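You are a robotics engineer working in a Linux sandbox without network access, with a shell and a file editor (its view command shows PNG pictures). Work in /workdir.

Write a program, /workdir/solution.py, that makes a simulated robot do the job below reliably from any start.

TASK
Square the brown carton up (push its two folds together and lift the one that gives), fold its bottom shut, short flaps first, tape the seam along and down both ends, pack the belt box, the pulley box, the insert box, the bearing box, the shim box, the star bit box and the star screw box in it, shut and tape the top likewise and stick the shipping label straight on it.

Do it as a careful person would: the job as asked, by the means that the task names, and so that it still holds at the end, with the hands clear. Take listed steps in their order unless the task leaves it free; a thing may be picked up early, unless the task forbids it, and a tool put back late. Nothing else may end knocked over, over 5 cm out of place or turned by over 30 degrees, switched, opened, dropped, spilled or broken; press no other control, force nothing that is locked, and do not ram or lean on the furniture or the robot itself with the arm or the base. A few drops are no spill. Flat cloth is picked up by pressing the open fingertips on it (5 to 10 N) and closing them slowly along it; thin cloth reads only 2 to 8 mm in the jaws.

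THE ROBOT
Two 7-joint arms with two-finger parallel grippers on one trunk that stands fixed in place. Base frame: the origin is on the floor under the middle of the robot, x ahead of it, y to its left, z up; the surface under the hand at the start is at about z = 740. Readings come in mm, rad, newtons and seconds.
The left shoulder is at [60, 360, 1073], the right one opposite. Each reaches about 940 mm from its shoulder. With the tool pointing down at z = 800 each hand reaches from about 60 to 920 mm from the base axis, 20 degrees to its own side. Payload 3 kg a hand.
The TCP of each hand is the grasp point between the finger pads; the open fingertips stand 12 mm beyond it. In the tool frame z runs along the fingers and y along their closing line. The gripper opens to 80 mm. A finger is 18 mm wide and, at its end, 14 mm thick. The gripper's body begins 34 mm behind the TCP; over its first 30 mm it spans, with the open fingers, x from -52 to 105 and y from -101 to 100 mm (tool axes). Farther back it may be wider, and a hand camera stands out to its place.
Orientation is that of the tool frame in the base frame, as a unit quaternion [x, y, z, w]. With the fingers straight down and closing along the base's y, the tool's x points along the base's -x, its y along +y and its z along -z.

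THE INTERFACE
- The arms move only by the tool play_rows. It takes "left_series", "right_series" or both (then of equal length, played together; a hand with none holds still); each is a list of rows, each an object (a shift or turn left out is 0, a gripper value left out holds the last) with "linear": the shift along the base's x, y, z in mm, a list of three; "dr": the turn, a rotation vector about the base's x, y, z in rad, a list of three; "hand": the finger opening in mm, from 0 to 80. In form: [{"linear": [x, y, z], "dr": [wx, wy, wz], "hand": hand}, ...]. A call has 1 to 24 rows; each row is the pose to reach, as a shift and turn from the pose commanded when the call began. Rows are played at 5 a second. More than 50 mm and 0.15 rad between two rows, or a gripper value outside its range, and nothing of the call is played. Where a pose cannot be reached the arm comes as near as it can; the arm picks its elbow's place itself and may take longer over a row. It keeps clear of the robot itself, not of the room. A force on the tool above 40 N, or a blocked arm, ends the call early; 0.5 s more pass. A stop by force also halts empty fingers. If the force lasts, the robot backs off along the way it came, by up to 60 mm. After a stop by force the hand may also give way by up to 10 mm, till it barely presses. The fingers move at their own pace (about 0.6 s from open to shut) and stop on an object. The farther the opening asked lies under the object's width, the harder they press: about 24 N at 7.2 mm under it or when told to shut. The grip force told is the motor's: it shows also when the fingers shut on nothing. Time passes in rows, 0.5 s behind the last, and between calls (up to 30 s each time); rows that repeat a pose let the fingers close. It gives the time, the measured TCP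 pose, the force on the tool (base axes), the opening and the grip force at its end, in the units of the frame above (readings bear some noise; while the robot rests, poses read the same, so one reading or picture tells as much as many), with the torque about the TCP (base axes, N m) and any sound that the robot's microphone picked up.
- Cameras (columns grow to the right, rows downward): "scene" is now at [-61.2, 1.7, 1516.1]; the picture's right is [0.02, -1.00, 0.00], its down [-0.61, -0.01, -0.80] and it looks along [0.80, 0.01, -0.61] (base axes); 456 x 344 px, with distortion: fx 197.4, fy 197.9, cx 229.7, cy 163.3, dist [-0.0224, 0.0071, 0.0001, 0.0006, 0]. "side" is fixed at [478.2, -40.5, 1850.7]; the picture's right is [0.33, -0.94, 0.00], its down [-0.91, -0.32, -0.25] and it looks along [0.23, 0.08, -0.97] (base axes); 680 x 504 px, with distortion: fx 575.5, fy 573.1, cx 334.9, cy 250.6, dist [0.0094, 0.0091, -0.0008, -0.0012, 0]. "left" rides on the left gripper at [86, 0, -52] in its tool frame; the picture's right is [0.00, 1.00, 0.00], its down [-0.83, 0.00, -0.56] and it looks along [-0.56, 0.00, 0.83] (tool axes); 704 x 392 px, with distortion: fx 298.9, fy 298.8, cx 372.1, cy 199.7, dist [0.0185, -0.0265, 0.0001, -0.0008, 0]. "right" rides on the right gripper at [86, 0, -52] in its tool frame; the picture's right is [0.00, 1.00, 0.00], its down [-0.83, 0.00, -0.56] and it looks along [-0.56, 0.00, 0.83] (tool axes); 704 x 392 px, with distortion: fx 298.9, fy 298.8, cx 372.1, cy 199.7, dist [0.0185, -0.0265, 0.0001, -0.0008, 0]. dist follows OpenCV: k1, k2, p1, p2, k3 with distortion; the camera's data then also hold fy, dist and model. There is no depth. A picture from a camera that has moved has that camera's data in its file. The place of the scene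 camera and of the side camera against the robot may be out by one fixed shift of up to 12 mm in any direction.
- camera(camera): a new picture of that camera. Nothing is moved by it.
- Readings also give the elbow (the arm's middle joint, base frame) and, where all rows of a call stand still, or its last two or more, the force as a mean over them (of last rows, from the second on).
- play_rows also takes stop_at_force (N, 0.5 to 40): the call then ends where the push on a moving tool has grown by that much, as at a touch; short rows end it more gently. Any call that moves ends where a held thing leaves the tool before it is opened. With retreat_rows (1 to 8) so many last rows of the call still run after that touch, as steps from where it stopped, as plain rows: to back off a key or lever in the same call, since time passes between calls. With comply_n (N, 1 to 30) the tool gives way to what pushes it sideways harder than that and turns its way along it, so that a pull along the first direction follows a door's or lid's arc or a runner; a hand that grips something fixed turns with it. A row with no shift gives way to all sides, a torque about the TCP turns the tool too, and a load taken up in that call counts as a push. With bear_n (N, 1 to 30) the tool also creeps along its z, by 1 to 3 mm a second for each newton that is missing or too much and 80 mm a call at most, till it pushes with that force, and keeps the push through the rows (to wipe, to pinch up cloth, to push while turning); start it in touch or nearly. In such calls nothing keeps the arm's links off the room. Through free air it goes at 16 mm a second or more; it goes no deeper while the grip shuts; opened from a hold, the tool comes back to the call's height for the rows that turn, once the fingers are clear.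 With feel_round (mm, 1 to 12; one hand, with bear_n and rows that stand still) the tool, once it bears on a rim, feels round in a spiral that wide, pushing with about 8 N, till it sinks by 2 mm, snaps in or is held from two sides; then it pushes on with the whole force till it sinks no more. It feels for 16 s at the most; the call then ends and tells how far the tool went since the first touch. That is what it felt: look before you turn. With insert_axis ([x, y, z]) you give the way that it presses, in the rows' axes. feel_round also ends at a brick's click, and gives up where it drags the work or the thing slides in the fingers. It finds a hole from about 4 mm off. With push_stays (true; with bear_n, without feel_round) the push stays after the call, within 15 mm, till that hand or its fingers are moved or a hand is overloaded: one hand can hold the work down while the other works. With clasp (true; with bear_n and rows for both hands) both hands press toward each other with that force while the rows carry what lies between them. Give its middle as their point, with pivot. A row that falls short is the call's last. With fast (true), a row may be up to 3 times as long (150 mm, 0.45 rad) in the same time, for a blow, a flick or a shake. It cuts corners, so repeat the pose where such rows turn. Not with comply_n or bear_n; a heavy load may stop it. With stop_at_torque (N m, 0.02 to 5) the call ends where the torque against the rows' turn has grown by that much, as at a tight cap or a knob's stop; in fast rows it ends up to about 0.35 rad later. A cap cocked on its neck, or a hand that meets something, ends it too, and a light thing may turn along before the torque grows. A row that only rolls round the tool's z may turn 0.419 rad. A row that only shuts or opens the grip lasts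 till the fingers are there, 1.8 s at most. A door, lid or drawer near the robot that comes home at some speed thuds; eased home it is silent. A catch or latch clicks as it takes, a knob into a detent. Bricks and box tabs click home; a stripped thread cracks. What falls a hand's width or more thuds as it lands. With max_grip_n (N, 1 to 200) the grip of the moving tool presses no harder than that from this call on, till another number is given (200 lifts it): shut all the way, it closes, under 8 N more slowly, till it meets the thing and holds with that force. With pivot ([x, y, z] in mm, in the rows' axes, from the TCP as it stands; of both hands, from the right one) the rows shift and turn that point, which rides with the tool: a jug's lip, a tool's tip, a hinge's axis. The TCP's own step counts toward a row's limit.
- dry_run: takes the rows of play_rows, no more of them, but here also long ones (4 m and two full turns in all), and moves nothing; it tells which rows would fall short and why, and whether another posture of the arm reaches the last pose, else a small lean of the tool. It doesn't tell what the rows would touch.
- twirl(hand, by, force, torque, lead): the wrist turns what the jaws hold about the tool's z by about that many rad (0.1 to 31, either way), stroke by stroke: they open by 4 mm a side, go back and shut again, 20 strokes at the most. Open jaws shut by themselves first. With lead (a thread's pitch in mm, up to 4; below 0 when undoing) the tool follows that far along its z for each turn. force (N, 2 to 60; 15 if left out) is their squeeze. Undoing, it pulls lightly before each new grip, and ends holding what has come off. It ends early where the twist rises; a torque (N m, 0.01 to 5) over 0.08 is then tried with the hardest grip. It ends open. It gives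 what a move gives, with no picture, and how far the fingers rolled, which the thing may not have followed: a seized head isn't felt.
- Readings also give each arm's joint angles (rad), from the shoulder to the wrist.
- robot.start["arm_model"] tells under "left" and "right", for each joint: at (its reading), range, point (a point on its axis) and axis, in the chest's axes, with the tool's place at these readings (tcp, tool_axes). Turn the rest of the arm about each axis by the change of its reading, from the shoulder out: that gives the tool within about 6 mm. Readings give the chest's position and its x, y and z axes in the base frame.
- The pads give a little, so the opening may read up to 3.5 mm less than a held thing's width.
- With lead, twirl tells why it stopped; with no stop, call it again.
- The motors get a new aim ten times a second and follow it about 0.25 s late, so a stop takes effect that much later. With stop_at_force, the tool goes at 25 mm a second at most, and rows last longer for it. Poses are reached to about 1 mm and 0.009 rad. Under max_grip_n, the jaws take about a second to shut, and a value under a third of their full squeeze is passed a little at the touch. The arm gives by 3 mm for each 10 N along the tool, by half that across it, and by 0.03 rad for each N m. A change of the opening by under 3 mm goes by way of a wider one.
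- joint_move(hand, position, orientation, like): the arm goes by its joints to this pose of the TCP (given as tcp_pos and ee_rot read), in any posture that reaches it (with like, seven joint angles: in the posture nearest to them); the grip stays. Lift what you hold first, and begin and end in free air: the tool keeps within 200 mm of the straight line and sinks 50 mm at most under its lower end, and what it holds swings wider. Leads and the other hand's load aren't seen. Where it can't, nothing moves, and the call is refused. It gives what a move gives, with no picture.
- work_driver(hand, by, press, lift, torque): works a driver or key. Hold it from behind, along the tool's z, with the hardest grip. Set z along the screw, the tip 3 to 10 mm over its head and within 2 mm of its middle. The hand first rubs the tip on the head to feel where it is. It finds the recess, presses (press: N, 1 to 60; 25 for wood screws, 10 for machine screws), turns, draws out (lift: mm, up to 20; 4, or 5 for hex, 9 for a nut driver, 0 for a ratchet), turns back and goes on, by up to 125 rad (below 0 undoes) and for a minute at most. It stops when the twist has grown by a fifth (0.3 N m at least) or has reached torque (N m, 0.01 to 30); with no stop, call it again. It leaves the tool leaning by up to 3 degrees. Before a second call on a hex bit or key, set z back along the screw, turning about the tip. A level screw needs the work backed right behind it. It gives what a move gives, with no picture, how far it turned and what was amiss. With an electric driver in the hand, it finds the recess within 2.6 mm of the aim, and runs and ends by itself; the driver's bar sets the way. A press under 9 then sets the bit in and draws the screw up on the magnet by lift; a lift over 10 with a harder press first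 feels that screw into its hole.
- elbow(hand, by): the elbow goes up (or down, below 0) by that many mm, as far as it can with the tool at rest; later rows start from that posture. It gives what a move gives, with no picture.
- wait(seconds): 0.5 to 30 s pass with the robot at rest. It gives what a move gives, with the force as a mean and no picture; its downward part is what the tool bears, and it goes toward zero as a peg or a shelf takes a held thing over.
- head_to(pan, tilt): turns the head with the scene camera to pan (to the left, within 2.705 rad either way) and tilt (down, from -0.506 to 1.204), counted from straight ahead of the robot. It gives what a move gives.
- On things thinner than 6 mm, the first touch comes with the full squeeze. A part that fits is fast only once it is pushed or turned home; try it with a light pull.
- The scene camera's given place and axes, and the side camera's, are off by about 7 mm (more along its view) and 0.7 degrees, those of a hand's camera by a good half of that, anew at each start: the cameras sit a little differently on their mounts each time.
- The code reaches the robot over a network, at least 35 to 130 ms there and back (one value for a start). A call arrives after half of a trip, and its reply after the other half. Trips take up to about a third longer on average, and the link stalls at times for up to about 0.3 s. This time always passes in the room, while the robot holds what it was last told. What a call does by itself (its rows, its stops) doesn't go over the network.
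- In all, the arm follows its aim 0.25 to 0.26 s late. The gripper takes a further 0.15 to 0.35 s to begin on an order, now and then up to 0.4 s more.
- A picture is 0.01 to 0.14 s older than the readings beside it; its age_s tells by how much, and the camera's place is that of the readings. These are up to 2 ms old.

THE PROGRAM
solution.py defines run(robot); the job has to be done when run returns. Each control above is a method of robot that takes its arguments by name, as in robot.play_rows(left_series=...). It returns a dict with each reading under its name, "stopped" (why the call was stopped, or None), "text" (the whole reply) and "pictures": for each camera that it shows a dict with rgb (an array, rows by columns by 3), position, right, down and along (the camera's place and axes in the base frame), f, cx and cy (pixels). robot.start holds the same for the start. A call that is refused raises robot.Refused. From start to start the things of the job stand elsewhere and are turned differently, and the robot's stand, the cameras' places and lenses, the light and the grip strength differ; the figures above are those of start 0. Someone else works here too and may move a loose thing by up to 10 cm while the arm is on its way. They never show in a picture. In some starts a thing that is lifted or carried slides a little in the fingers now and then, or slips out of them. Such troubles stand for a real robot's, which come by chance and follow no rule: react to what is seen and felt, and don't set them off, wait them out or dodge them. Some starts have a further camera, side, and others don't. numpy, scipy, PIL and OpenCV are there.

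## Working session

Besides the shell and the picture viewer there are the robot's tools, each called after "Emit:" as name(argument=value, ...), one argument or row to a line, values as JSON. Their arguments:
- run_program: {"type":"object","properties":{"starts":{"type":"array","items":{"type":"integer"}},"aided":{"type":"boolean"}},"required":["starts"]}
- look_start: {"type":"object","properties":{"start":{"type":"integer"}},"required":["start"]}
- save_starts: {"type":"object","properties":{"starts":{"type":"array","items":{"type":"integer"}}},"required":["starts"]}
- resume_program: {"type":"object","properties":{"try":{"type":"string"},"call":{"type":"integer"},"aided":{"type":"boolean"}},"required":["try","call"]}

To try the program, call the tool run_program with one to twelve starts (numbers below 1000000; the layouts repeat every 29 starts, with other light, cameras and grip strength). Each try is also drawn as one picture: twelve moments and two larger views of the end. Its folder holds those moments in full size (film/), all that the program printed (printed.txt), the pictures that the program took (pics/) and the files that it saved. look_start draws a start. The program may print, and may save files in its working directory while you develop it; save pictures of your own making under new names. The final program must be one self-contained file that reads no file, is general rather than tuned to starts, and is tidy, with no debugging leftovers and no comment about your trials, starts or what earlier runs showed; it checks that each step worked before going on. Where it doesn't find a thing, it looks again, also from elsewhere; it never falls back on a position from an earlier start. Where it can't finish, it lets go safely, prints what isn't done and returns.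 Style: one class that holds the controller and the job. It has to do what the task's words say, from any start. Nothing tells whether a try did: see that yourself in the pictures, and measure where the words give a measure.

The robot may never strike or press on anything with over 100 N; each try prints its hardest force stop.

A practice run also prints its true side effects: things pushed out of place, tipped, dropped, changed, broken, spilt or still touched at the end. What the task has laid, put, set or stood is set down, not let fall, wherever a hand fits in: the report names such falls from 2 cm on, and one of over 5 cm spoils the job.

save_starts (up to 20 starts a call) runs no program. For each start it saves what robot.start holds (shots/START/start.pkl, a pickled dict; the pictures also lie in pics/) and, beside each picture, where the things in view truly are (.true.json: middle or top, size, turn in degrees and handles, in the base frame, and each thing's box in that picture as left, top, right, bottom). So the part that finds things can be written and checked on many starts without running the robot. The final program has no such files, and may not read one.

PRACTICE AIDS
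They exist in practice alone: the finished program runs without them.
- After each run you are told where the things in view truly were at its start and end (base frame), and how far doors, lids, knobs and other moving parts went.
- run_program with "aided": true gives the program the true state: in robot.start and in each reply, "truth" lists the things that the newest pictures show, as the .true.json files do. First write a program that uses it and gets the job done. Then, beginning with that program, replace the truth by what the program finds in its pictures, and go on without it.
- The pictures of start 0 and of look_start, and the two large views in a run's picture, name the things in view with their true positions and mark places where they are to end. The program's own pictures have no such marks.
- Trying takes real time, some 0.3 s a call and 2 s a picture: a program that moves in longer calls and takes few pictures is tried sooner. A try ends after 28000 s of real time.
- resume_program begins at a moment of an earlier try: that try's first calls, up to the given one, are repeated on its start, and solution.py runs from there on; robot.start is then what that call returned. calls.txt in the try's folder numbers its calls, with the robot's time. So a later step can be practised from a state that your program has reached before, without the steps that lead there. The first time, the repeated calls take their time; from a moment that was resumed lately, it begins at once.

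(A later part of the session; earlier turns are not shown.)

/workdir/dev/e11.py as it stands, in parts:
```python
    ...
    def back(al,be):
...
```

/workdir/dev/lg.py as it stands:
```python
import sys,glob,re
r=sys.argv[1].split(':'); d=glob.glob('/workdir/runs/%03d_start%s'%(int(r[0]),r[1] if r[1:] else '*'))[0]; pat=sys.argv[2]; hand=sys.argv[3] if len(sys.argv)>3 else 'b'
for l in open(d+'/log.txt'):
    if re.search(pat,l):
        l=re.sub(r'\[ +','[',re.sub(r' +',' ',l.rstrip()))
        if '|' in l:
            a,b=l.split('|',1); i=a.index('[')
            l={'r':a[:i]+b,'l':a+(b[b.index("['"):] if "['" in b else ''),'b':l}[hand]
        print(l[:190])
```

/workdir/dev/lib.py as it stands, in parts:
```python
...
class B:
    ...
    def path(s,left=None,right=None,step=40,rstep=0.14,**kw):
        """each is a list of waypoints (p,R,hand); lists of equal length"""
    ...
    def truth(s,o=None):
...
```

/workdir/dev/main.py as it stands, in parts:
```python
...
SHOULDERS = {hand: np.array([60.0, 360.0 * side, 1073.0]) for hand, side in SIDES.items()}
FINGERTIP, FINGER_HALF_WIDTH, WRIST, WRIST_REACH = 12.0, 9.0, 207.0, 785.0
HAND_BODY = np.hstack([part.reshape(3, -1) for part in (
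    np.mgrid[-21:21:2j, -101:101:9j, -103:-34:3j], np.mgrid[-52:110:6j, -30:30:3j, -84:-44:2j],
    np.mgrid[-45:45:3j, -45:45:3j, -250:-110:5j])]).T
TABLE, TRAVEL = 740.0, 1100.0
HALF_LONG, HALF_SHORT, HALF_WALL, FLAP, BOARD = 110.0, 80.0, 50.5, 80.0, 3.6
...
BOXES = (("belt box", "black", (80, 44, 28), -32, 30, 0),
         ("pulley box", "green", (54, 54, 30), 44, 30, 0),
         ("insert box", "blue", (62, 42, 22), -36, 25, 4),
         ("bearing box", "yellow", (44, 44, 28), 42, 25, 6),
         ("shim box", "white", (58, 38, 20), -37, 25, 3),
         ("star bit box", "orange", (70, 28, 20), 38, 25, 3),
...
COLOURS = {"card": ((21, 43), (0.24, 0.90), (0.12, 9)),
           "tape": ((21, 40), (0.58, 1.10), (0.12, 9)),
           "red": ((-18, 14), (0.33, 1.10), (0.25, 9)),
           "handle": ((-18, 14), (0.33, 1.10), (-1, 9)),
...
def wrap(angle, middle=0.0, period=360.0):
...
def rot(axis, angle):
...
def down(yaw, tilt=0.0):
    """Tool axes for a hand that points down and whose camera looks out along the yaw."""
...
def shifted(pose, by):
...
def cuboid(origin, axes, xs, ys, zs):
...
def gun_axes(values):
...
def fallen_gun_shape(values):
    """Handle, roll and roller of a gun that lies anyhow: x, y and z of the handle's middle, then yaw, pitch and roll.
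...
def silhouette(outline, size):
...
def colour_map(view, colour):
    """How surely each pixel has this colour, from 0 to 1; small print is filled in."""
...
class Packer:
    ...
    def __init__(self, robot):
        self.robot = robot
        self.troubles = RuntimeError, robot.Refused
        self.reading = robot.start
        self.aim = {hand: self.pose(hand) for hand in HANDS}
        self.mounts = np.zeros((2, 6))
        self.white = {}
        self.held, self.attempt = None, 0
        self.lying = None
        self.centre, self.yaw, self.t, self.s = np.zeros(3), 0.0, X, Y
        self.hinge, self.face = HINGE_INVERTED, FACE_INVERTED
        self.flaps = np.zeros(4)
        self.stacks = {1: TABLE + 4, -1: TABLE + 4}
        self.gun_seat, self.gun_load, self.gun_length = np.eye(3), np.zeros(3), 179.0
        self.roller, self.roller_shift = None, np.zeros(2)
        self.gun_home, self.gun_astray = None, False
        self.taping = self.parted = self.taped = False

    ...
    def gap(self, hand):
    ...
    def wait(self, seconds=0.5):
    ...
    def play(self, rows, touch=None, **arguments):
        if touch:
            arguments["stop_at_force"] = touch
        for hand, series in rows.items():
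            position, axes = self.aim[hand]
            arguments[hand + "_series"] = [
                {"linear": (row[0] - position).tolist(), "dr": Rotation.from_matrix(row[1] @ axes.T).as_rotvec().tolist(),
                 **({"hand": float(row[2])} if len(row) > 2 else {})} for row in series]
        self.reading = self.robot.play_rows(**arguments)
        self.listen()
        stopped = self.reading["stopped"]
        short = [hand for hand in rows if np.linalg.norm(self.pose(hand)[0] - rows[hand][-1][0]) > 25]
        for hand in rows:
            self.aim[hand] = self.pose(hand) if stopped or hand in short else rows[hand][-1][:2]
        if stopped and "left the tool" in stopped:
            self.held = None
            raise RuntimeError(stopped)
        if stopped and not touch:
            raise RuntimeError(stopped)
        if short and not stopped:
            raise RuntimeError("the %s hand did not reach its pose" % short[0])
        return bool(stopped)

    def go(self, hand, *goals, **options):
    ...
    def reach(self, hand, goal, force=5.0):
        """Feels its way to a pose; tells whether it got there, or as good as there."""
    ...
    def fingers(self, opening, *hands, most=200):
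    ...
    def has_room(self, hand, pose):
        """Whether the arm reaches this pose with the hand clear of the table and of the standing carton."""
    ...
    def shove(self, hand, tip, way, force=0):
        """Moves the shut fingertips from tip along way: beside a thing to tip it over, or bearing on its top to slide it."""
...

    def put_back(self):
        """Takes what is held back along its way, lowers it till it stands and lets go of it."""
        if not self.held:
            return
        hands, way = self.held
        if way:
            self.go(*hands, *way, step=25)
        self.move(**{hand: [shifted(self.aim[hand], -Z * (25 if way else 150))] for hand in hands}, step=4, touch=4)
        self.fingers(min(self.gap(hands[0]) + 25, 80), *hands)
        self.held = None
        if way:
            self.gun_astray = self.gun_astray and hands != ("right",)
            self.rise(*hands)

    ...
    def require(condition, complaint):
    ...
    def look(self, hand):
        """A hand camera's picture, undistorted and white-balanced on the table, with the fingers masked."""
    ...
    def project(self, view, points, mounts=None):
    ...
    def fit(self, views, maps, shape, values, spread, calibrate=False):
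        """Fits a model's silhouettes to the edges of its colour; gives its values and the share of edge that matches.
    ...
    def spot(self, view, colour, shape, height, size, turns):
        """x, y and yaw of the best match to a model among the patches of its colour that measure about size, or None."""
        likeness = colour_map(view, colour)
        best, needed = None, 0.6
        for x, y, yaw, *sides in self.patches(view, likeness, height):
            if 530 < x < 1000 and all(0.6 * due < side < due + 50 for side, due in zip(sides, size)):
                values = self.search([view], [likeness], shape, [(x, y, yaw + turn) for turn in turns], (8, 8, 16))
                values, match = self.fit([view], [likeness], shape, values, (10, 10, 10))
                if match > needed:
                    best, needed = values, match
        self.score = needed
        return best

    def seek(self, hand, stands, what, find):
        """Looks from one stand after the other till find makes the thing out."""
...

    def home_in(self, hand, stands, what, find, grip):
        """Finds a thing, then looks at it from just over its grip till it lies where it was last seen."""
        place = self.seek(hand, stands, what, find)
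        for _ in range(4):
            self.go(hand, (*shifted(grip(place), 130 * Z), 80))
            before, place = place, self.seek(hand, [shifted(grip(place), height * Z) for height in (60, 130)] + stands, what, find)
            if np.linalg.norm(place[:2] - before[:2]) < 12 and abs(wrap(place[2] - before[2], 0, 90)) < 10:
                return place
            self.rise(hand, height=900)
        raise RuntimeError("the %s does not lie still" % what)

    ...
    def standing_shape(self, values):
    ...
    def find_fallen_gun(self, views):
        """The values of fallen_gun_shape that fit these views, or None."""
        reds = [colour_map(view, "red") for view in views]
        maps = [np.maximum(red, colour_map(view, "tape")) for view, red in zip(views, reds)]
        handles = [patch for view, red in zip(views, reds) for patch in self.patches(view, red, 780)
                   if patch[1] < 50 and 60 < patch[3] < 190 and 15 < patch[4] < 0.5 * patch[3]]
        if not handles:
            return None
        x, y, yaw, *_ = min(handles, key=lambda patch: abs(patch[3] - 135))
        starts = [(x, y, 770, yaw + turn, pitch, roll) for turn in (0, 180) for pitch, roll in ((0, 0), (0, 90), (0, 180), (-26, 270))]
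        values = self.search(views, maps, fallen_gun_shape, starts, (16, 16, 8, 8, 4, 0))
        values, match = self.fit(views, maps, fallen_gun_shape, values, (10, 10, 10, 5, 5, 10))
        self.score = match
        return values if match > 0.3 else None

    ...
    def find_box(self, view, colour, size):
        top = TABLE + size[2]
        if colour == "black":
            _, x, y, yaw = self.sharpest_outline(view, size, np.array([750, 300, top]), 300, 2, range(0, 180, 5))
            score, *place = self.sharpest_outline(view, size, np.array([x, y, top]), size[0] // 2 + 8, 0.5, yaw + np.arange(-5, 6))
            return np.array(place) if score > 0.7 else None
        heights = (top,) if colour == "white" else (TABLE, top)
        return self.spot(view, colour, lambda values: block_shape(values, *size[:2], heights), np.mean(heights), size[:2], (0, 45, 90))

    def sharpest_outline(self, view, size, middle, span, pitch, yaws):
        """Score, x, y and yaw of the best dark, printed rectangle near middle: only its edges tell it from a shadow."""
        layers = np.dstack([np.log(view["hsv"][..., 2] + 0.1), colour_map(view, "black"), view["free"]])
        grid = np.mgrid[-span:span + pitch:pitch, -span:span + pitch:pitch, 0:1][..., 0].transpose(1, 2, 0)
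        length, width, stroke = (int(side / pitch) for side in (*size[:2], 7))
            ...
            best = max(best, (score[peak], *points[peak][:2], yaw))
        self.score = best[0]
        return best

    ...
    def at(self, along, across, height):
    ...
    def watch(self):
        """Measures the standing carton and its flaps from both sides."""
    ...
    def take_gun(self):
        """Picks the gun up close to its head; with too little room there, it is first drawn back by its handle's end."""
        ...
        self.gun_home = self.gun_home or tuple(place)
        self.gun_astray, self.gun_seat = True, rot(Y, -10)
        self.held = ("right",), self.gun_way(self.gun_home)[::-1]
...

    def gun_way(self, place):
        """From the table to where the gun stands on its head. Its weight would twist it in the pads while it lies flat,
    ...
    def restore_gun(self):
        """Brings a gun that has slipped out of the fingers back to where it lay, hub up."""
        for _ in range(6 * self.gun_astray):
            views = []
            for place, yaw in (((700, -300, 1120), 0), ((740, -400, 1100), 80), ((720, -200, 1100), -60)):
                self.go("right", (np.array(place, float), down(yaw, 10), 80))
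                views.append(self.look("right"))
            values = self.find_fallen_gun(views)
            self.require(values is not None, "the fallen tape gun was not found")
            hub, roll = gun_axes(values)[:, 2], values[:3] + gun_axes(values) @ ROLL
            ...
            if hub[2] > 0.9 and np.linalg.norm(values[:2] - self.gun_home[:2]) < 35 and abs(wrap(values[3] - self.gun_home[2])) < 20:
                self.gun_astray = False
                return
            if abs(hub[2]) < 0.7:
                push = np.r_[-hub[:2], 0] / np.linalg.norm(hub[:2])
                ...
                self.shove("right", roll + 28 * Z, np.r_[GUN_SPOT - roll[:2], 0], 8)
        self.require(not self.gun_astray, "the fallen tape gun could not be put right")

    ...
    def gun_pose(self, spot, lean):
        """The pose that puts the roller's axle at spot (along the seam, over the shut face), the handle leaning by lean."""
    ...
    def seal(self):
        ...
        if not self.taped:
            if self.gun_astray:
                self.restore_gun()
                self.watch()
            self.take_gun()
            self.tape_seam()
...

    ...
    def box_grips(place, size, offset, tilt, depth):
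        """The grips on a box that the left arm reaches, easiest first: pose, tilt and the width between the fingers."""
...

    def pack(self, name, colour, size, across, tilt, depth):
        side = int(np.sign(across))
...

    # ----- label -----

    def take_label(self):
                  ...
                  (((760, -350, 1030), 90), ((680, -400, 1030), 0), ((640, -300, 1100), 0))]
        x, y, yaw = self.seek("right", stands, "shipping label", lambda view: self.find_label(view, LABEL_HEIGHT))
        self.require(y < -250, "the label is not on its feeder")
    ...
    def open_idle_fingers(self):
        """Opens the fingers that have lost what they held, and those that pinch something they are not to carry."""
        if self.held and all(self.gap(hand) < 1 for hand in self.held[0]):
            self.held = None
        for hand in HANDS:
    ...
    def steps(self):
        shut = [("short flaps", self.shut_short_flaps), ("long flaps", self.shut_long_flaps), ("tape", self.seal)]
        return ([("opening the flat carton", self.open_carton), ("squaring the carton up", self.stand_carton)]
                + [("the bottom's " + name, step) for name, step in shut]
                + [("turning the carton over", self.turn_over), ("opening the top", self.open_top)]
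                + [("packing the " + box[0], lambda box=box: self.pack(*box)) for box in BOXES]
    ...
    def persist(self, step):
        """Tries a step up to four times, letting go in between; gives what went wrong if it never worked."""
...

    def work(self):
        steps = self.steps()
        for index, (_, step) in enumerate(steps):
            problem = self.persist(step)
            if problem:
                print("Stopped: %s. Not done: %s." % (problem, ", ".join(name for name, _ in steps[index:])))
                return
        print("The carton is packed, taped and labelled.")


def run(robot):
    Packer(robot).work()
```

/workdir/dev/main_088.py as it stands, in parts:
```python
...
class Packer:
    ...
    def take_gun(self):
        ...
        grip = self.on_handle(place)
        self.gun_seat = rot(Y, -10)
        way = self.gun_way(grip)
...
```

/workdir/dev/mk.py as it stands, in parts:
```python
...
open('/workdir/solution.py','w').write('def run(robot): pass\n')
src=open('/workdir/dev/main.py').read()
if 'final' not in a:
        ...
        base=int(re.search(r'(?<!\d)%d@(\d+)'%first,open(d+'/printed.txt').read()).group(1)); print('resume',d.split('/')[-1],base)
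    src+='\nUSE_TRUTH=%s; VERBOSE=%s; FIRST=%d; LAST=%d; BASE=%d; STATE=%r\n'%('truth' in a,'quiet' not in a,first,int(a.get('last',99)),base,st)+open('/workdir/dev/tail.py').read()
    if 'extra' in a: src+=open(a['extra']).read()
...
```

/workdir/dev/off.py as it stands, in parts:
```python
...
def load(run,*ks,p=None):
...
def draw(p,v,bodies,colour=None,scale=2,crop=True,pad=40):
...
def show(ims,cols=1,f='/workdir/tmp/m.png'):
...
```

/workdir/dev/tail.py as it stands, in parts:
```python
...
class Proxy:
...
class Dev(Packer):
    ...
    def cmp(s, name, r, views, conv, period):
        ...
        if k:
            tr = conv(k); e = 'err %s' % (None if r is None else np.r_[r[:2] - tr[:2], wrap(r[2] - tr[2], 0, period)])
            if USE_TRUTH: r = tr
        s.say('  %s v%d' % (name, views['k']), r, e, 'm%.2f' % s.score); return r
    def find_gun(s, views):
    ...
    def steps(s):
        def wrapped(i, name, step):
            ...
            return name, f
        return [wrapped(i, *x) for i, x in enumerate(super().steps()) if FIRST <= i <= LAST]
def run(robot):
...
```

View /workdir/tmp/m.png

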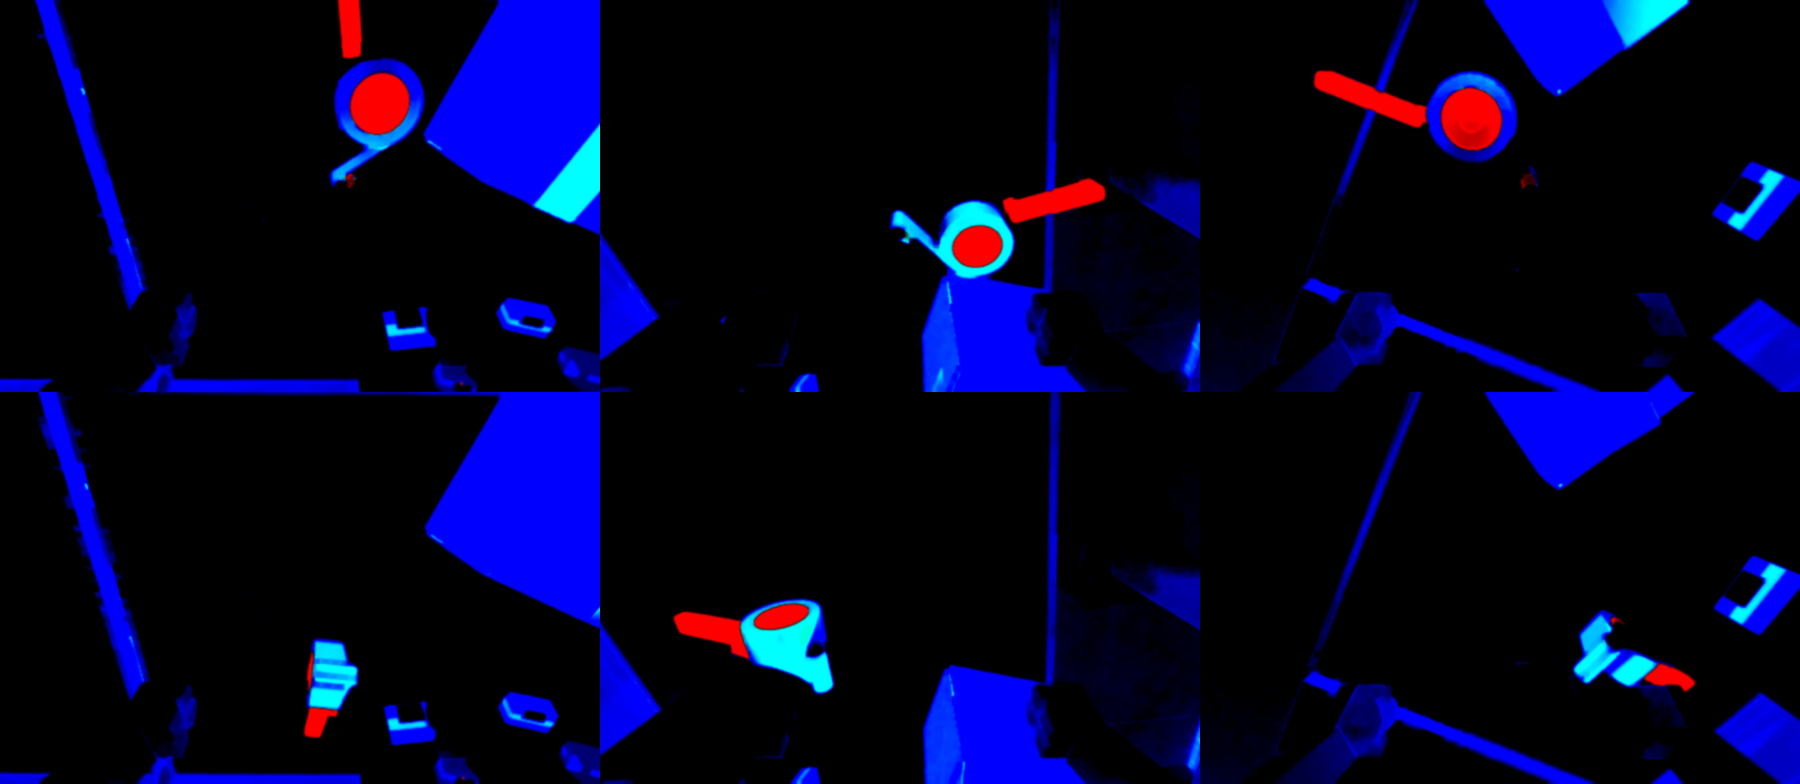

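```bash
cd /workdir; ls runs/088_start29 | grep -v '^v[0-9]' | tr '\n' ' '; tail -12 runs/088_start29/printed.txt | cut -c1-400; echo; tail -12 runs/088_start31/printed.txt | cut -c1-400; grep -l "left the tool" runs/*/log.txt runs/*/printed.txt 2>/dev/null | cut -d/ -f2 | sort -u | tr '\n' ' '
```

```text
calls.txt film film.png log.txt pics printed.txt solution.py state00.pkl state01.pkl state02.pkl state03.pkl state04.pkl state05.pkl state06.pkl state07.pkl state08.pkl state09.pkl state10.pkl state100.pkl 0@0 1@57 2@79 3@108 4@127 5@214 6@239 7@269 8@286 9@302 10@319   #331 pack:1038 ['heard: thud', 'stopped in row 19 (left hand): the held thing left the tool; the commanded pose is now the measured one']
FAIL packing the bearing box RuntimeError('stopped in row 19 (left hand): the held thing left the tool; the commanded pose is now the measured one') [('<lambda>', 1145), ('pack', 1038), ('go', 257), ('move', 230)] #331
again 10@336 FAIL packing the bearing box RuntimeError('the bearing box was not found') [('<lambda>', 1145), ('pack', 1025), ('home_in', 446)] #352
again 10@354 FAIL packing the bearing box RuntimeError('the bearing box was not found') [('<lambda>', 1145), ('pack', 1025), ('home_in', 446)] #370
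again 10@372 FAIL packing the bearing box RuntimeError('the bearing box was not found') [('<lambda>', 1145), ('pack', 1025), ('home_in', 446)] #388
Stopped: the bearing box was not found. Not done: packing the bearing box, packing the shim box, packing the star bit box, packing the star screw box, the top's short flaps, the top's long flaps, the top's tape, the label.
100@390

0@0   #46 lift_fold:591 ['stopped in row 10 (right hand): the force on the tool passed its limit at 42 N (the readings are from after the stop); the commanded pose is now the measured one']
FAIL opening the flat carton RuntimeError('stopped in row 10 (right hand): the force on the tool passed its limit at 42 N (the readings are from after the stop); the commanded pose is now the measured one') [('open_carton', 603), ('lift_fold', 591), ('both', 266), ('move', 230)] #46
again 0@50 1@76 2@98 3@127 4@146   #220 put_back:297 ['heard: thud', 'stopped in row 16 (right hand): the held thing left the tool; the commanded pose is now the measured one']
FAIL the bottom's tape RuntimeError('stopped in row 16 (right hand): the held thing left the tool; the commanded pose is now the measured one') [('seal', 942), ('put_back', 297), ('go', 257), ('move', 230)] #220
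again 4@223 FAIL the bottom's tape RuntimeError('the tape gun was not found') [('seal', 940), ('take_gun', 807), ('home_in', 446)] #239
again 4@241 FAIL the bottom's tape RuntimeError('the tape gun was not found') [('seal', 940), ('take_gun', 807), ('home_in', 446)] #257
again 4@259 FAIL the bottom's tape RuntimeError('the tape gun was not found') [('seal', 940), ('take_gun', 807), ('home_in', 446)] #275
Stopped: the tape gun was not found. Not done: the bottom's tape, turning the carton over, opening the top, packing the belt box, packing the pulley box, packing the insert box, packing the bearing box, packing the shim box, packing the star bit box, packing the star screw box, the top's short flaps, the top's long flaps, the top's tape, the label.
100@277
058_start0 076_start1 077_start4 078_start4 084_start1 088_start29 088_start31 088_start33 088_start36 
```

```bash
cd /workdir; for d in runs/08[3-9]_* runs/09*; do grep -H "left the tool" $d/log.txt 2>/dev/null | cut -c1-230 | sed 's/runs.//'; done
```

```text
084_start1/log.txt:89 stick_label:1059 t87 [682.8 163.6 865.9] F[-1.5 -0.5  0.5] g79.9 | [620.3 -37.4 929.1] F[-0.2 -0.3  2.3] g0.3 Tz-0.00 ['stopped in row 6 (right hand): the held thing left the tool; the commanded pose is 
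088_start29/log.txt:331 pack:1038 t611 [672.9  15.2 976.1] F[ 0.1 -1.8 -0.8] g0.0 | [ 560.7 -400.6 1101. ] F[ 1.1  0.9 -1. ] g79.7 Tz-0.01 ['heard: thud', 'stopped in row 19 (left hand): the held thing left the tool; the comm
088_start31/log.txt:220 put_back:297 t427 [ 684.3  129.2 1088.9] F[-0.9  0.6 -0.9] g80.2 | [ 692.8 -265.4 1090.8] F[-0.5  0.4 -0.2] g0.3 Tz-0.01 ['heard: thud', 'stopped in row 16 (right hand): the held thing left the tool; t
088_start33/log.txt:434 take_gun:819 t811 [ 701.7  129.2 1068.8] F[-0.9 -0.5 -0.2] g79.8 | [ 690.9 -259.9  897.3] F[-0.1 -1.2  1.6] g0.0 Tz0.02 ['stopped in row 9 (right hand): the held thing left the tool; the commanded pose
088_start36/log.txt:332 pack:1038 t604 [607.7 309.8 946.7] F[ 0.5 -1.8  1.1] g0.2 | [ 558.6 -401.  1101.9] F[-1.4 -0.6  0.4] g80.0 Tz-0.02 ['stopped in row 7 (left hand): the held thing left the tool; the commanded pose is no
```

```bash
cd /workdir; cp dev/main.py dev/main_092.py; cat > tmp/e.py <<'E'
import re
p='/workdir/dev/main.py'; s=open(p).read()
def R(a,b,n=1):
    global s
    assert s.count(a)==n,(a,s.count(a)); s=s.replace(a,b)
R("self.held, self.attempt = None, 0","self.held, self.dropped, self.attempt = None, set(), 0")
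R("self.gun_home, self.gun_astray = None, False","self.gun_home = None")
R('''            self.held = None
            raise RuntimeError(stopped)''','''            self.note_loss()
            raise RuntimeError(stopped)''')
R('''    def put_back(self):''','''    def note_loss(self):
        if self.held and len(self.held[0]) == 1:
            self.dropped.update(self.held[0])
        self.held = None

    def put_back(self):''')
R('''            self.gun_astray = self.gun_astray and hands != ("right",)\n''','')
R('''        if self.held and all(self.gap(hand) < 1 for hand in self.held[0]):
            self.held = None''','''        if self.held and all(self.gap(hand) < 1 for hand in self.held[0]):
            self.note_loss()''')
R("self.gun_astray, self.gun_seat = True, rot(Y, -10)","self.gun_seat = rot(Y, -10)")
R('''            if self.gun_astray:
                self.restore_gun()
                self.watch()
''','''            self.restore_gun()
''')
R('''        for _ in range(6 * self.gun_astray):
            views = []
            for place, yaw in (((700, -300, 1120), 0), ((740, -400, 1100), 80), ((720, -200, 1100), -60)):
                self.go("right", (np.array(place, float), down(yaw, 10), 80))
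                views.append(self.look("right"))
            values = self.find_fallen_gun(views)
''','''        if "right" not in self.dropped:
            return
        stands = [(np.array(place, float), down(yaw, 10), 80) for place, yaw in
                  (((720, -200, 1100), -60), ((660, -300, 1120), 0), ((740, -400, 1100), 80))]
        for _ in range(6):
            values = self.find_fallen_gun(self.survey("right", stands))
''')
R('''                self.gun_astray = False
                return
''','''                self.dropped.remove("right")
                self.watch()
                return
''')
R('''        self.require(not self.gun_astray, "the fallen tape gun could not be put right")''','''        raise RuntimeError("the fallen tape gun could not be put right")''')
R('''np.maximum(red, colour_map(view, "tape"))''','''np.maximum(red, colour_map(view, "card"))''')
R('''           "tape": ((21, 40), (0.58, 1.10), (0.12, 9)),\n''','')
R('''        self.score = match
''','')
R('''        self.score = needed
''','')
R('''        self.score = best[0]
''','')
R('''"""x, y and yaw of the best match to a model among the patches of its colour that measure about size, or None."""''','''"""x, y, yaw and match of the best fit of a model to the patches of its colour that measure about size, or None."""''')
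R("best, needed = values, match","best, needed = np.r_[values, match], match")
R("return np.array(place) if score > 0.7 else None","return np.r_[place, score] if score > 0.7 else None")
R('''x, y, yaw = self.seek("right", stands, "shipping''','''x, y, yaw, _ = self.seek("right", stands, "shipping''')
R('''    def home_in(''','''    def survey(self, hand, stands):
        """Views of the table from these stands, with the standing carton masked."""
        carton, views = self.standing_shape(np.r_[self.centre[:2], self.yaw, 90, self.flaps, 0]), []
        for stand in stands:
            self.go(hand, stand)
            view = self.look(hand)
            view["free"] *= 1 - cv2.dilate(silhouette(self.project(view, carton), view["free"].shape), np.ones((9, 9)))
            views.append(view)
        return views

    def home_in(''')
a=s.index('    def pack(self'); b=s.index('    # ----- label -----')
s=s[:a]+'''    def restore_box(self, name, colour, size, grips):
        """Makes a box that has slipped out of the fingers lie flat and clear of the carton; tells whether it is on the table."""
        stands = [(np.array(place, float), down(yaw, lean), 80) for place, yaw, lean in
                  (((740, 340, 1030), -90, 25), ((620, 250, 1030), -20, 10), ((660, 380, 950), -100, 0))]
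        for _ in range(5):
            lying, place = self.find_fallen_box(self.survey("left", stands), colour, size)
            if place is None:
                self.require(self.shows_in_carton(colour), "the fallen %s was not found" % name)
                return False
            top, push = np.r_[place[:2], TABLE + lying[2]], rot(Z, wrap(place[2], self.yaw, 180)) @ Y
            if not all(self.has_room("left", grip[0]) for grip in grips(place)[:2]):
                self.shove("left", top, 60 * self.s, 4)
            elif lying != size:
                self.shove("left", top - 6 * Z - (lying[1] / 2 + 25) * push, (15 + 0.8 * lying[2]) * push)
            else:
                return True
        raise RuntimeError("the fallen %s could not be put right" % name)

    def take_box(self, name, colour, size, grips):
        """Grips a box on the table; gives the grip's pose and tilt and the width between the fingers."""
        stands = [(np.array(place, float), down(yaw, lean), 80) for place, yaw, lean in
                  (((740, 340, 1030), -90, 25), ((640, 400, 1000), 0, 10), ((700, 200, 1080), -90, 20))]

        def choose(place):
            choices = grips(place)
            return choices[self.attempt % len(choices)]

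        place = self.home_in("left", stands, name, lambda view: self.find_box(view, colour, size), lambda place: choose(place)[0])
        grip, tilt, width = choose(place)
        self.go("left", (*shifted(grip, 50 * Z), min(width + 16, 80)), shifted(grip, 32 * Z), step=10)
        self.require(self.reach("left", grip), "the fingers did not pass round the " + name)
        self.fingers(0, "left")
        self.require(abs(self.gap("left") - width + 1) < 4, "the %s is not in the fingers" % name)
        self.held = ("left",), [(np.array([680.0, 300, 950]), down(-30, tilt)), shifted(grip, 100 * Z), shifted(grip, 20 * Z)]
        return grip, tilt, width

    def pack(self, name, colour, size, across, tilt, depth):
        """Stacks a box on its side of the carton, or on the other one if it would stand out over the rim there."""
        def grips(place):
            return self.box_grips(place, size, abs(across) - 30, tilt, depth)

        def inside(side, height, out=30):
            return self.at(0, out * side, height), down(self.yaw - 90 * side, lean)

        if self.attempt:
            self.watch()
        self.go("right", (np.array([560.0, -400, TRAVEL]), down(40)))
        on_table = "left" not in self.dropped or self.restore_box(name, colour, size, grips)
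        self.dropped.discard("left")
        if not on_table:
            return
        grip, lean, width = self.take_box(name, colour, size, grips)
        first, over_base = int(np.sign(across)), grip[0][2] - TABLE
        beside = self.at(-60, 300, grip[0][2] + 55), inside(first, 0)[1]
        self.go("left", shifted(grip, 55 * Z), ((grip[0] + 55 * Z + beside[0]) / 2, down(-90 if first > 0 else -30, lean)), beside,
                inside(first, 950, 240 * first))
        for side in (first, -first):
            level = self.stacks[side] + over_base
            self.go("left", inside(side, 950), inside(side, max(900, level + 15)))
            self.require(self.go("left", inside(side, level + 15), touch=3) or self.go("left", inside(side, level - 35), step=3, touch=2),
                         "the %s found nothing to stand on" % name)
            self.require(abs(self.gap("left") - width + 1) < 4, "the %s slipped out of the fingers" % name)
            self.stacks[side] = self.aim["left"][0][2] - over_base
            if self.stacks[side] + size[2] < self.face:
                self.stacks[side] += size[2]
                self.fingers(min(width + 16, 80), "left")
                self.held = None
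                self.go("left", inside(side, 980), (np.array([630.0, 150, 990]), down(-90 if side > 0 else -30, lean)))
                return
            self.go("left", inside(side, 980), (self.at(0, 0, 990), down(self.yaw, lean)))
        raise RuntimeError("the carton has no room for the " + name)

'''+s[b:]
R('''    def sharpest_outline(''','''    def find_fallen_box(self, views, colour, size):
        """Length, width and height of a box as it lies, on whichever face, and its place or None."""
        length, width, height = size
        fits = {}
        for lying in (size, (length, height, width), (width, height, length)):
            places = [self.find_box(view, colour, lying) for view in views]
            fits[lying] = [place for place in places if place is not None]
        lying = max(fits, key=lambda each: sum(place[3] for place in fits[each]))
        return lying, max(fits[lying], key=lambda place: place[3], default=None)

    def shows_in_carton(self, colour):
        mouth = cuboid(self.centre, rot(Z, self.yaw), (-HALF_LONG, HALF_LONG), (-HALF_SHORT, HALF_SHORT), (self.hinge,))[None]
        return sum(np.sum((colour_map(view, colour) * view["free"] > 0.5) * silhouette(self.project(view, mouth), view["free"].shape))
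                   for view in self.watch()) > 300

    def sharpest_outline(''')
R('''("long flaps", self.shut_long_flaps), ("tape", self.seal)]''','''("long flaps", self.shut_long_flaps), ("tape", self.seal)]
        tidy = [("putting the tape gun back", self.restore_gun)]''')
R('''for name, step in shut]
''','''for name, step in shut] + tidy
''',2)
a=s.index('    def work(self'); b=s.index('\n\ndef run(robot)')
s=s[:a]+'''    def work(self):
        steps = self.steps()
        for index, (_, step) in enumerate(steps):
            problem = self.persist(step)
            if problem and step != self.restore_gun:
                print("Stopped: %s. Not done: %s." % (problem, ", ".join(name for name, _ in steps[index:])))
                return
        print("The carton is packed, taped and labelled." + " Not done: putting the tape gun back." * bool(self.dropped))
'''+s[b:]
open(p,'w').write(s)

p='/workdir/dev/tail.py'; s=open(p).read()
R("'m%.2f' % s.score); return r","''); return r")
R("tr = conv(k);","tr = np.r_[conv(k), 1];")
R('''        return [wrapped(i, *x) for i, x in enumerate(super().steps()) if FIRST <= i <= LAST]''','''        out = []; i = -1
        for x in super().steps():
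            if x[1] == s.restore_gun:
                if FIRST <= i <= LAST: out.append(x)
                continue
            i += 1
            if FIRST <= i <= LAST: out.append(wrapped(i, *x))
        return out
    def let_go(s):
        import sys
        super().let_go()
    def find_fallen_gun(s, views):
        r = super().find_fallen_gun(views); k = s.robot.truth.pop('red tape gun', 0)
        print('   gun v%d' % views[-1]['k'], r, k and (k['centre'], k['yaw'], k['tilt']), '#%d' % (s.robot.n + BASE)); return r
    def find_fallen_box(s, views, colour, size):
        r = super().find_fallen_box(views, colour, size); k = s.robot.truth.pop([b[0] for b in BOXES if b[1] == colour][0], 0)
        print('   box v%d' % views[-1]['k'], *r, k and (k['centre'], k['yaw'], k['tilt']), '#%d' % (s.robot.n + BASE)); return r
    def restore_gun(s):
        try: super().restore_gun()
        except s.troubles as e: print('  gun FAIL', str(e)[:90], [(x.name, x.lineno) for x in traceback.extract_tb(e.__traceback__)][1:-1], '#%d' % (s.robot.n + BASE)); raise''')
R('''    def let_go(s):
        import sys
        super().let_go()
''','')
open(p,'w').write(s)
E
python3 tmp/e.py; cat > dev/tg.py <<'E'
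import sys; sys.path.insert(0,'/workdir/dev')
from off import *
def masked(p,vs):
    it=iter(vs); p.go=lambda *a,**k:None; p.look=lambda h:next(it); return p.survey('right',vs)
if __name__=='__main__':
  ims=[]
  for a in sys.argv[1:]:
    r,k=map(int,a.split(':')[::len(a.split(':'))-1]); d=glob.glob('/workdir/runs/%03d_start%s'%(r,a.split(':')[1] if a.count(':')>1 else '*'))[0]
    p,vs=load(d,k-2,k-1,k); vs=masked(p,vs); fit=p.fit; out=[]
    def f(*a,**o): r=fit(*a,**o); out.append(r); return r
    p.fit=f; print(k,p.find_fallen_gun(vs),out,[{a:b for a,b in v['D']['truth'].get('red tape gun',{}).items() if a in('centre','tilt','yaw')} for v in vs][0])
    ims+=[draw(p,v,fallen_gun_shape(out[0][0]) if out else None,scale=1,crop=False)[:,60:660] for v in vs]
  show(ims,3)
E
python3 dev/tg.py 92:35 91:28; grep -n "gun_astray\|\.score" dev/main.py
```

```text
35 [ 555.6 -258.6  771.9    8.6   -1.1   -2.2] [(array([ 555.6, -258.6,  771.9,    8.6,   -1.1,   -2.2]), np.float64(0.7673545966228893))] {'centre': [638.0, -228.0, 769.0], 'yaw': 8.0, 'tilt': 0}
28 [1070.6 -291.5  776.9  173.5  -20.1  270.5] [(array([1070.6, -291.5,  776.9,  173.5,  -20.1,  270.5]), np.float64(0.7601351351351351))] {}
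```

```bash
cd /workdir; cat > dev/x6.py <<'E'

def drop(s,phase,u):
    s.take_gun(); way=s.gun_way(s.gun_home)
    if phase=='out': W=way
    if phase=='out' and u>2: W=[way[2],shifted(s.gun_pose((170,-50),72),-110*s.s),s.gun_pose((160,-37),77)]; u-=2
    elif phase=='out': W=way[::-1]; u=2-u
    if phase=='back': W=[way[2],shifted(s.gun_pose((0,35),55),-170*s.s),s.gun_pose((-175,35),65)]
    i=int(u); a,b=W[i],W[i+1]; f=u-i
    end=(a[0]+f*(b[0]-a[0]),Rotation.from_rotvec(f*Rotation.from_matrix(b[1]@a[1].T).as_rotvec()).as_matrix()@a[1])
    s.go('right',*W[:i+1],end,step=25)
    try: s.fingers(40,'right')
    except Exception as e: print(e)
    s.note_loss(); s.wait(2); s.let_go()
def run(robot):
    s = Dev(Proxy(robot)); s.stage=4; vars(s).update(pickle.loads(STATE))
    for phase,u in DROPS:
        if phase: print('drop',phase,u); drop(s,phase,u)
        else: s.dropped.add('right')
        for k in range(2):
            try: s.restore_gun(); break
            except s.troubles as e: s.let_go()
        else: return
        print('  ok @%d'%(s.robot.n+BASE))
DROPS=[(None,0),('back',0.5),('out',2.6),('back',0.9),('out',3.2)]
E
sed -n 232,245p runs/092_start30/calls.txt | cut -c1-100; python3 dev/mk.py quiet first=92:30:5 extra=dev/x6.py
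```

```text
232 423.6 s joint_move
233 425.4 s play_rows
234 426.5 s wait
235 426.6 s camera
236 429.3 s play_rows
237 430.4 s wait
238 430.6 s camera
239 434.8 s play_rows
240 435.9 s wait
241 436.0 s camera
242 442.1 s play_rows
243 442.9 s play_rows
244 445.5 s play_rows
245 449.3 s play_rows
resume 092_start30 210
```

Emit:
resume_program(
  try="092_start30",
  call=232,
  aided=true,
)

```text
start 30: the program ran to its end; ended at 969 s after 319 calls; force stops 0; side effects: none; picture: runs/093_start30/film.png
truly, at the start (base frame, mm): brown carton middle [668.0, 97.0, 742.0], turned -91.0 degrees; belt box middle [726.0, 313.0, 754.0], turned -77.0 degrees; brown carton inside top [623.0, 98.0, 823.0], turned -91.0 degrees; pulley box middle [816.0, 326.0, 755.0], turned -87.0 degrees; insert box middle [619.0, 280.0, 751.0], turned -105.0 degrees; bearing box middle [601.0, 445.0, 754.0], turned -100.0 degrees; shim box middle [912.0, 330.0, 750.0], turned -75.0 degrees; star bit box middle [831.0, 425.0, 750.0], turned -91.0 degrees; star screw box middle [720.0, 464.0, 751.0], turned -80.0 degrees; shipping label middle [852.0, -417.0, 815.0], turned -106.0 degrees; brown carton back wall middle [666.0, -63.0, 751.0], turned to 178.0 degrees (shut 90.0, open 0.0); brown carton back top flap middle [758.0, -63.0, 751.0], turned to 0.0 degrees (shut 90.0, open 0.0); red tape gun middle [744.0, -241.0, 769.0], turned 2.0 degrees; brown carton back bottom flap middle [575.0, -62.0, 751.0], turned to 0.0 degrees (shut 90.0, open 0.0); brown carton left bottom flap middle [581.0, 128.0, 748.0], turned to 0.0 degrees (shut 90.0, open 0.0); brown carton front top flap middle [759.0, 96.0, 742.0], turned to 0.0 degrees (shut 90.0, open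 0.0)
truly, at the end (base frame, mm): brown carton middle [628.0, -78.0, 871.0], turned -17.0 degrees; belt box middle [726.0, 313.0, 754.0], turned -77.0 degrees; brown carton inside top [652.0, 0.0, 916.0], turned -17.0 degrees; pulley box middle [816.0, 326.0, 755.0], turned -87.0 degrees; insert box middle [619.0, 280.0, 751.0], turned -105.0 degrees; bearing box middle [601.0, 445.0, 754.0], turned -100.0 degrees; shim box middle [912.0, 330.0, 750.0], turned -75.0 degrees; star bit box middle [831.0, 425.0, 750.0], turned -91.0 degrees; star screw box middle [720.0, 464.0, 751.0], turned -80.0 degrees; shipping label middle [852.0, -417.0, 815.0], turned -106.0 degrees; brown carton front bottom flap middle [640.0, -39.0, 922.0], turned to 90.0 degrees (shut 90.0, open 0.0); brown carton back bottom flap middle [665.0, 39.0, 922.0], turned to 90.0 degrees (shut 90.0, open 0.0); brown carton left bottom flap middle [585.0, 21.0, 918.0], turned to 89.7 degrees (shut 90.0, open 0.0); brown carton back wall middle [677.0, 78.0, 871.0], turned to 90.4 degrees (shut 90.0, open 0.0); red tape gun middle [700.0, -247.0, 769.0], turned -158.0 degrees; brown carton left wall middle [546.0, 33.0, 871.0], turned to 89.6 degrees (shut 90.0, open 0.0)
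truly, parts that move: brown carton back wall turns from 90 (shut) to 0 (open) degrees: 178 at the start, 90.4 to 178 on the way, 90.4 at the end; brown carton back top flap turns from 90 (shut) to 0 (open) degrees: 0 at the start, 0 to 0 on the way, 0 at the end; brown carton back bottom flap turns from 90 (shut) to 0 (open) degrees: 0 at the start, 0 to 90.3 on the way, 90 at the end; brown carton left bottom flap turns from 90 (shut) to 0 (open) degrees: 0 at the start, 0 to 90 on the way, 89.7 at the end; brown carton front top flap turns from 90 (shut) to 0 (open) degrees: 0 at the start, 0 to 1.2 on the way, 1 at the end; brown carton front bottom flap turns from 90 (shut) to 0 (open) degrees: 50.4 at the start, 50.4 to 90.3 on the way, 90 at the end; brown carton right bottom flap turns from 90 (shut) to 0 (open) degrees: 87.6 at the start, 87.6 to 90 on the way, 89.7 at the end; brown carton right wall turns from 90 (shut) to 0 (open) degrees: 89.4 at the start, 89.4 to 89.6 on the way, 89.6 at the end
  gun FAIL the right hand did not reach its pose [('restore_gun', 935), ('survey', 507), ('go', 281), ('move', 253)] #211
   gun v32 [ 555.3 -258.7  771.8    8.6   -1.1   -2.1] ([638.0, -228.0, 769.0], 8.0, 0) #222
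   gun v35 [ 662.8 -257.3  770.8    2.6   -0.8   -1.1] ([749.0, -236.0, 769.0], 2.0, 0) #241
  ok @247
drop back 0.5
  #264 drop:1481 ['heard: thud']
   gun v43 [ 725.2 -264.1  763.   186.6   -4.2  180.6] ([634.0, -258.0, 767.0], -173.0, 176) #276
  #287 survey:507 ['right hand out of reach, approached as far as the arm can: row 11 (row 11: joint 7 at its end (1 is at the shoulder); short by 9.0 mm and 0.14 rad)']
  gun FAIL the right hand did not reach its pose [('restore_gun', 935), ('survey', 507), ('go', 281), ('move', 253)] #287
   gun v46 [ 664.9 -257.3  770.8    2.1   -0.8   -1. ] ([752.0, -237.0, 769.0], 2.0, 0) #298
  ok @304
drop out 2.6
   gun v54 [ 768.5 -124.7  768.3  178.5   -1.7   -3.8] ([680.0, -138.0, 769.0], 178.0, 0) #336
   gun v57 [ 767.1 -121.4  769.1  188.1   -1.7   -2.5] ([682.0, -150.0, 769.0], -172.0, 0) #352
   gun v60 [ 767.6 -127.5  769.4  194.6   -1.4   -1.3] ([686.0, -166.0, 769.0], -166.0, 0) #368
   gun v63 [ 775.7 -194.2  770.4  201.9   -1.1    1.4] ([699.0, -243.0, 769.0], -158.0, 0) #384
   gun v66 [ 777.1 -196.9  770.6  202.    -1.1    1.1] ([701.0, -246.0, 769.0], -158.0, 0) #400
   gun v69 [ 776.7 -196.8  770.2  202.    -1.2    0.7] ([700.0, -246.0, 769.0], -158.0, 0) #416
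  gun FAIL the fallen tape gun could not be put right [] #423
   gun v72 [ 776.5 -197.4  770.2  202.1   -1.1    0.7] ([700.0, -247.0, 769.0], -158.0, 0) #435
   gun v75 [ 776.8 -197.3  770.3  202.    -1.1    0.9] ([700.0, -247.0, 769.0], -158.0, 0) #451
   gun v78 [ 777.2 -197.3  770.1  202.1   -1.1    0.5] ([701.0, -246.0, 769.0], -158.0, 0) #467
   gun v81 [ 777.2 -197.3  769.9  202.    -1.1    0.8] ([701.0, -247.0, 769.0], -158.0, 0) #483
   gun v84 [ 776.6 -197.3  770.5  202.1   -1.     0.4] ([700.0, -247.0, 769.0], -158.0, 0) #501
   gun v87 [ 776.5 -197.8  770.3  201.9   -1.     0.9] ([700.0, -247.0, 769.0], -158.0, 0) #519
  gun FAIL the fallen tape gun could not be put right [] #526
```

```bash
cd /workdir; python3 dev/tg.py 93:54 93:69; cat > tmp/t.py <<'E'
import sys; sys.path.insert(0,'/workdir/dev')
from off import *
p,vs=load(93,69); print(p.centre,p.yaw,p.flaps,p.hinge)
values=np.array([776.7,-196.8,770.2,202.,-1.2,0.7])
for tilt in (0,15,-15,30,-30,45):
  for turn in (0,180):
    g=(values[:3] - 48 * gun_axes(values)[:, 0], down(wrap(values[3] + turn, 80), tilt))
    P=g[0]+HAND_BODY@g[1].T; a=np.abs((P-p.centre)@rot(Z,p.yaw))
    m=(a[:,0]<125)&(a[:,1]<95)&(a[:,2]<1011)
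    print(tilt,turn,p.has_room('right',g),a[m][:2],a[:,2].min().round(),np.linalg.norm(g[0]-WRIST*g[1][:,2]-SHOULDERS['right']).round())
E
python3 tmp/t.py; python3 dev/lg.py 93 'shove|press' r | sed -n 1,30p | cut -c1-150
```

```text
54 [ 768.6 -124.7  768.3  178.5   -1.7   -3.8] [(array([ 768.6, -124.7,  768.3,  178.5,   -1.7,   -3.8]), np.float64(0.9331103678929766))] {'centre': [680.0, -138.0, 769.0], 'yaw': 178.0, 'tilt': 0}
69 [ 776.7 -196.8  770.2  202.    -1.2    0.7] [(array([ 776.7, -196.8,  770.2,  202. ,   -1.2,    0.7]), np.float64(0.7723880597014925))] {'centre': [700.0, -246.0, 769.0], 'yaw': -158.0, 'tilt': 0}
[653.6 -16.8   0. ] -22.319214136886526 [ 90.4 118.7 110.9  85.6] 921.5
0 0 False [] 803.0 788.0
0 180 False [] 803.0 788.0
15 0 False [[112.4  46.8 863.2]
 [118.8  40.6 829.9]] 797.0 737.0
15 180 False [] 797.0 842.0
-15 0 False [] 783.0 842.0
-15 180 False [[112.4  46.8 863.2]
 [118.8  40.6 829.9]] 783.0 737.0
30 0 False [[ 96.1  62.7 847.9]
 [108.5  50.7 818. ]] 781.0 692.0
30 180 False [] 781.0 894.0
-30 0 False [] 752.0 894.0
-30 180 False [[122.2  37.3 868.9]
 [113.8  80.8 847.9]] 752.0 692.0
45 0 False [[ 83.3  75.3 827.2]
 [100.7  58.2 802.8]] 764.0 657.0
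45 180 False [] 764.0 941.0
337 shove:334 t657  [628.2 -173.2 851.5] F[0.5 0. 0.7] g0.1 Tz-0.01
338 shove:335 t660  [637.3 -159.4 811.6] F[0.1 -0.2 0.4] g0.1 Tz0.01 ["stopped in row 2 (right hand): the force on the tool changed by as much as was 
339 press:304 t661  [637.4 -159.3 811.7] F[0.1 -0. 0.1] g0.1 Tz0.01
340 press:308 t662  [637.5 -159.2 811.5] F[-1.3 0.4 5.8] g0.1 Tz0.03
341 press:304 t663  [637.5 -159.2 811.5] F[-1.1 0.1 6. ] g0.1 Tz0.06
342 shove:339 t669  [662.7 -281.9 809.5] F[0.3 0.6 0.1] g0.1 Tz-0.01
343 shove:340 t671  [632.5 -333.4 1044. ] F[-0.4 -0.2 -0.4] g0.1 Tz-0.01
353 shove:334 t688  [638.5 -179.4 860.9] F[-0.3 0.6 0.6] g0.0 Tz0.02
354 shove:335 t691  [643.4 -170.2 812.3] F[0.7 -0.8 -0.2] g0.0 Tz-0.04 ["stopped in row 2 (right hand): the force on the tool changed by as much as wa
355 press:304 t692  [643.4 -170.2 812.3] F[0.4 -0.3 0.2] g0.0 Tz0.03
356 press:308 t693  [643.4 -170.1 812.2] F[-3.1 -0.6 6. ] g0.0 Tz0.05
357 press:304 t694  [643.4 -170.1 812.2] F[-1.8 -0.6 6.3] g0.0 Tz0.00
358 shove:339 t699  [665.9 -274.9 808.9] F[0. 0.6 0.3] g0.0 Tz-0.01
359 shove:340 t701  [649.9 -302.5 1055.6] F[0.1 0.6 -0.4] g0.0 Tz0.04
369 shove:334 t717  [654.1 -186. 860.9] F[-0.1 -0.6 1. ] g0.1 Tz0.02
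370 shove:335 t720  [654. -186.1 810.2] F[0.9 -0.2 0.4] g0.1 Tz-0.02 ["stopped in row 2 (right hand): the force on the tool changed by as much as was 
371 press:304 t722  [654. -186.1 810.2] F[0. -0.3 0.1] g0.1 Tz-0.03
372 press:308 t722  [654. -186.1 810.2] F[-2. -0.4 6.1] g0.1 Tz-0.02
373 press:304 t724  [654. -186.1 810.2] F[-2.7 -0.8 6.3] g0.1 Tz0.01
374 shove:339 t728  [671.1 -270.3 810. ] F[1.1 1.8 4.6] g0.1 Tz-0.00
375 shove:340 t730  [670.6 -271.2 1058.6] F[-0.2 0.4 0.2] g0.1 Tz0.02
385 shove:334 t746  [668. -265.2 864.5] F[-0.1 0.3 0.4] g0.0 Tz-0.02
386 shove:335 t749  [668.5 -264.2 810.2] F[-0.2 -0.2 0.5] g0.0 Tz0.00 ["stopped in row 2 (right hand): the force on the tool changed by as much as was
387 press:304 t750  [668.7 -265.5 810.2] F[-0. 0.1 0.3] g0.0 Tz-0.04
388 press:308 t751  [668.8 -265.4 810.1] F[-2.8 -0.7 7.2] g0.0 Tz0.01
389 press:304 t752  [668.8 -265.4 810.1] F[-2.4 -0.5 6.4] g0.0 Tz0.02
390 shove:339 t753  [670.3 -267.5 810.1] F[-0.7 2.1 7.2] g0.0 Tz-0.04
391 shove:340 t755  [669.8 -269.7 1056.5] F[0. 0.2 -0.1] g0.0 Tz0.01
401 shove:334 t771  [671.7 -270.3 863.2] F[1.4 0.4 0.3] g0.0 Tz0.03
402 shove:335 t774  [671.8 -269.4 810.1] F[0.3 0.9 0.8] g0.0 Tz0.03 ["stopped in row 2 (right hand): the force on the tool changed by as much as was a
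```

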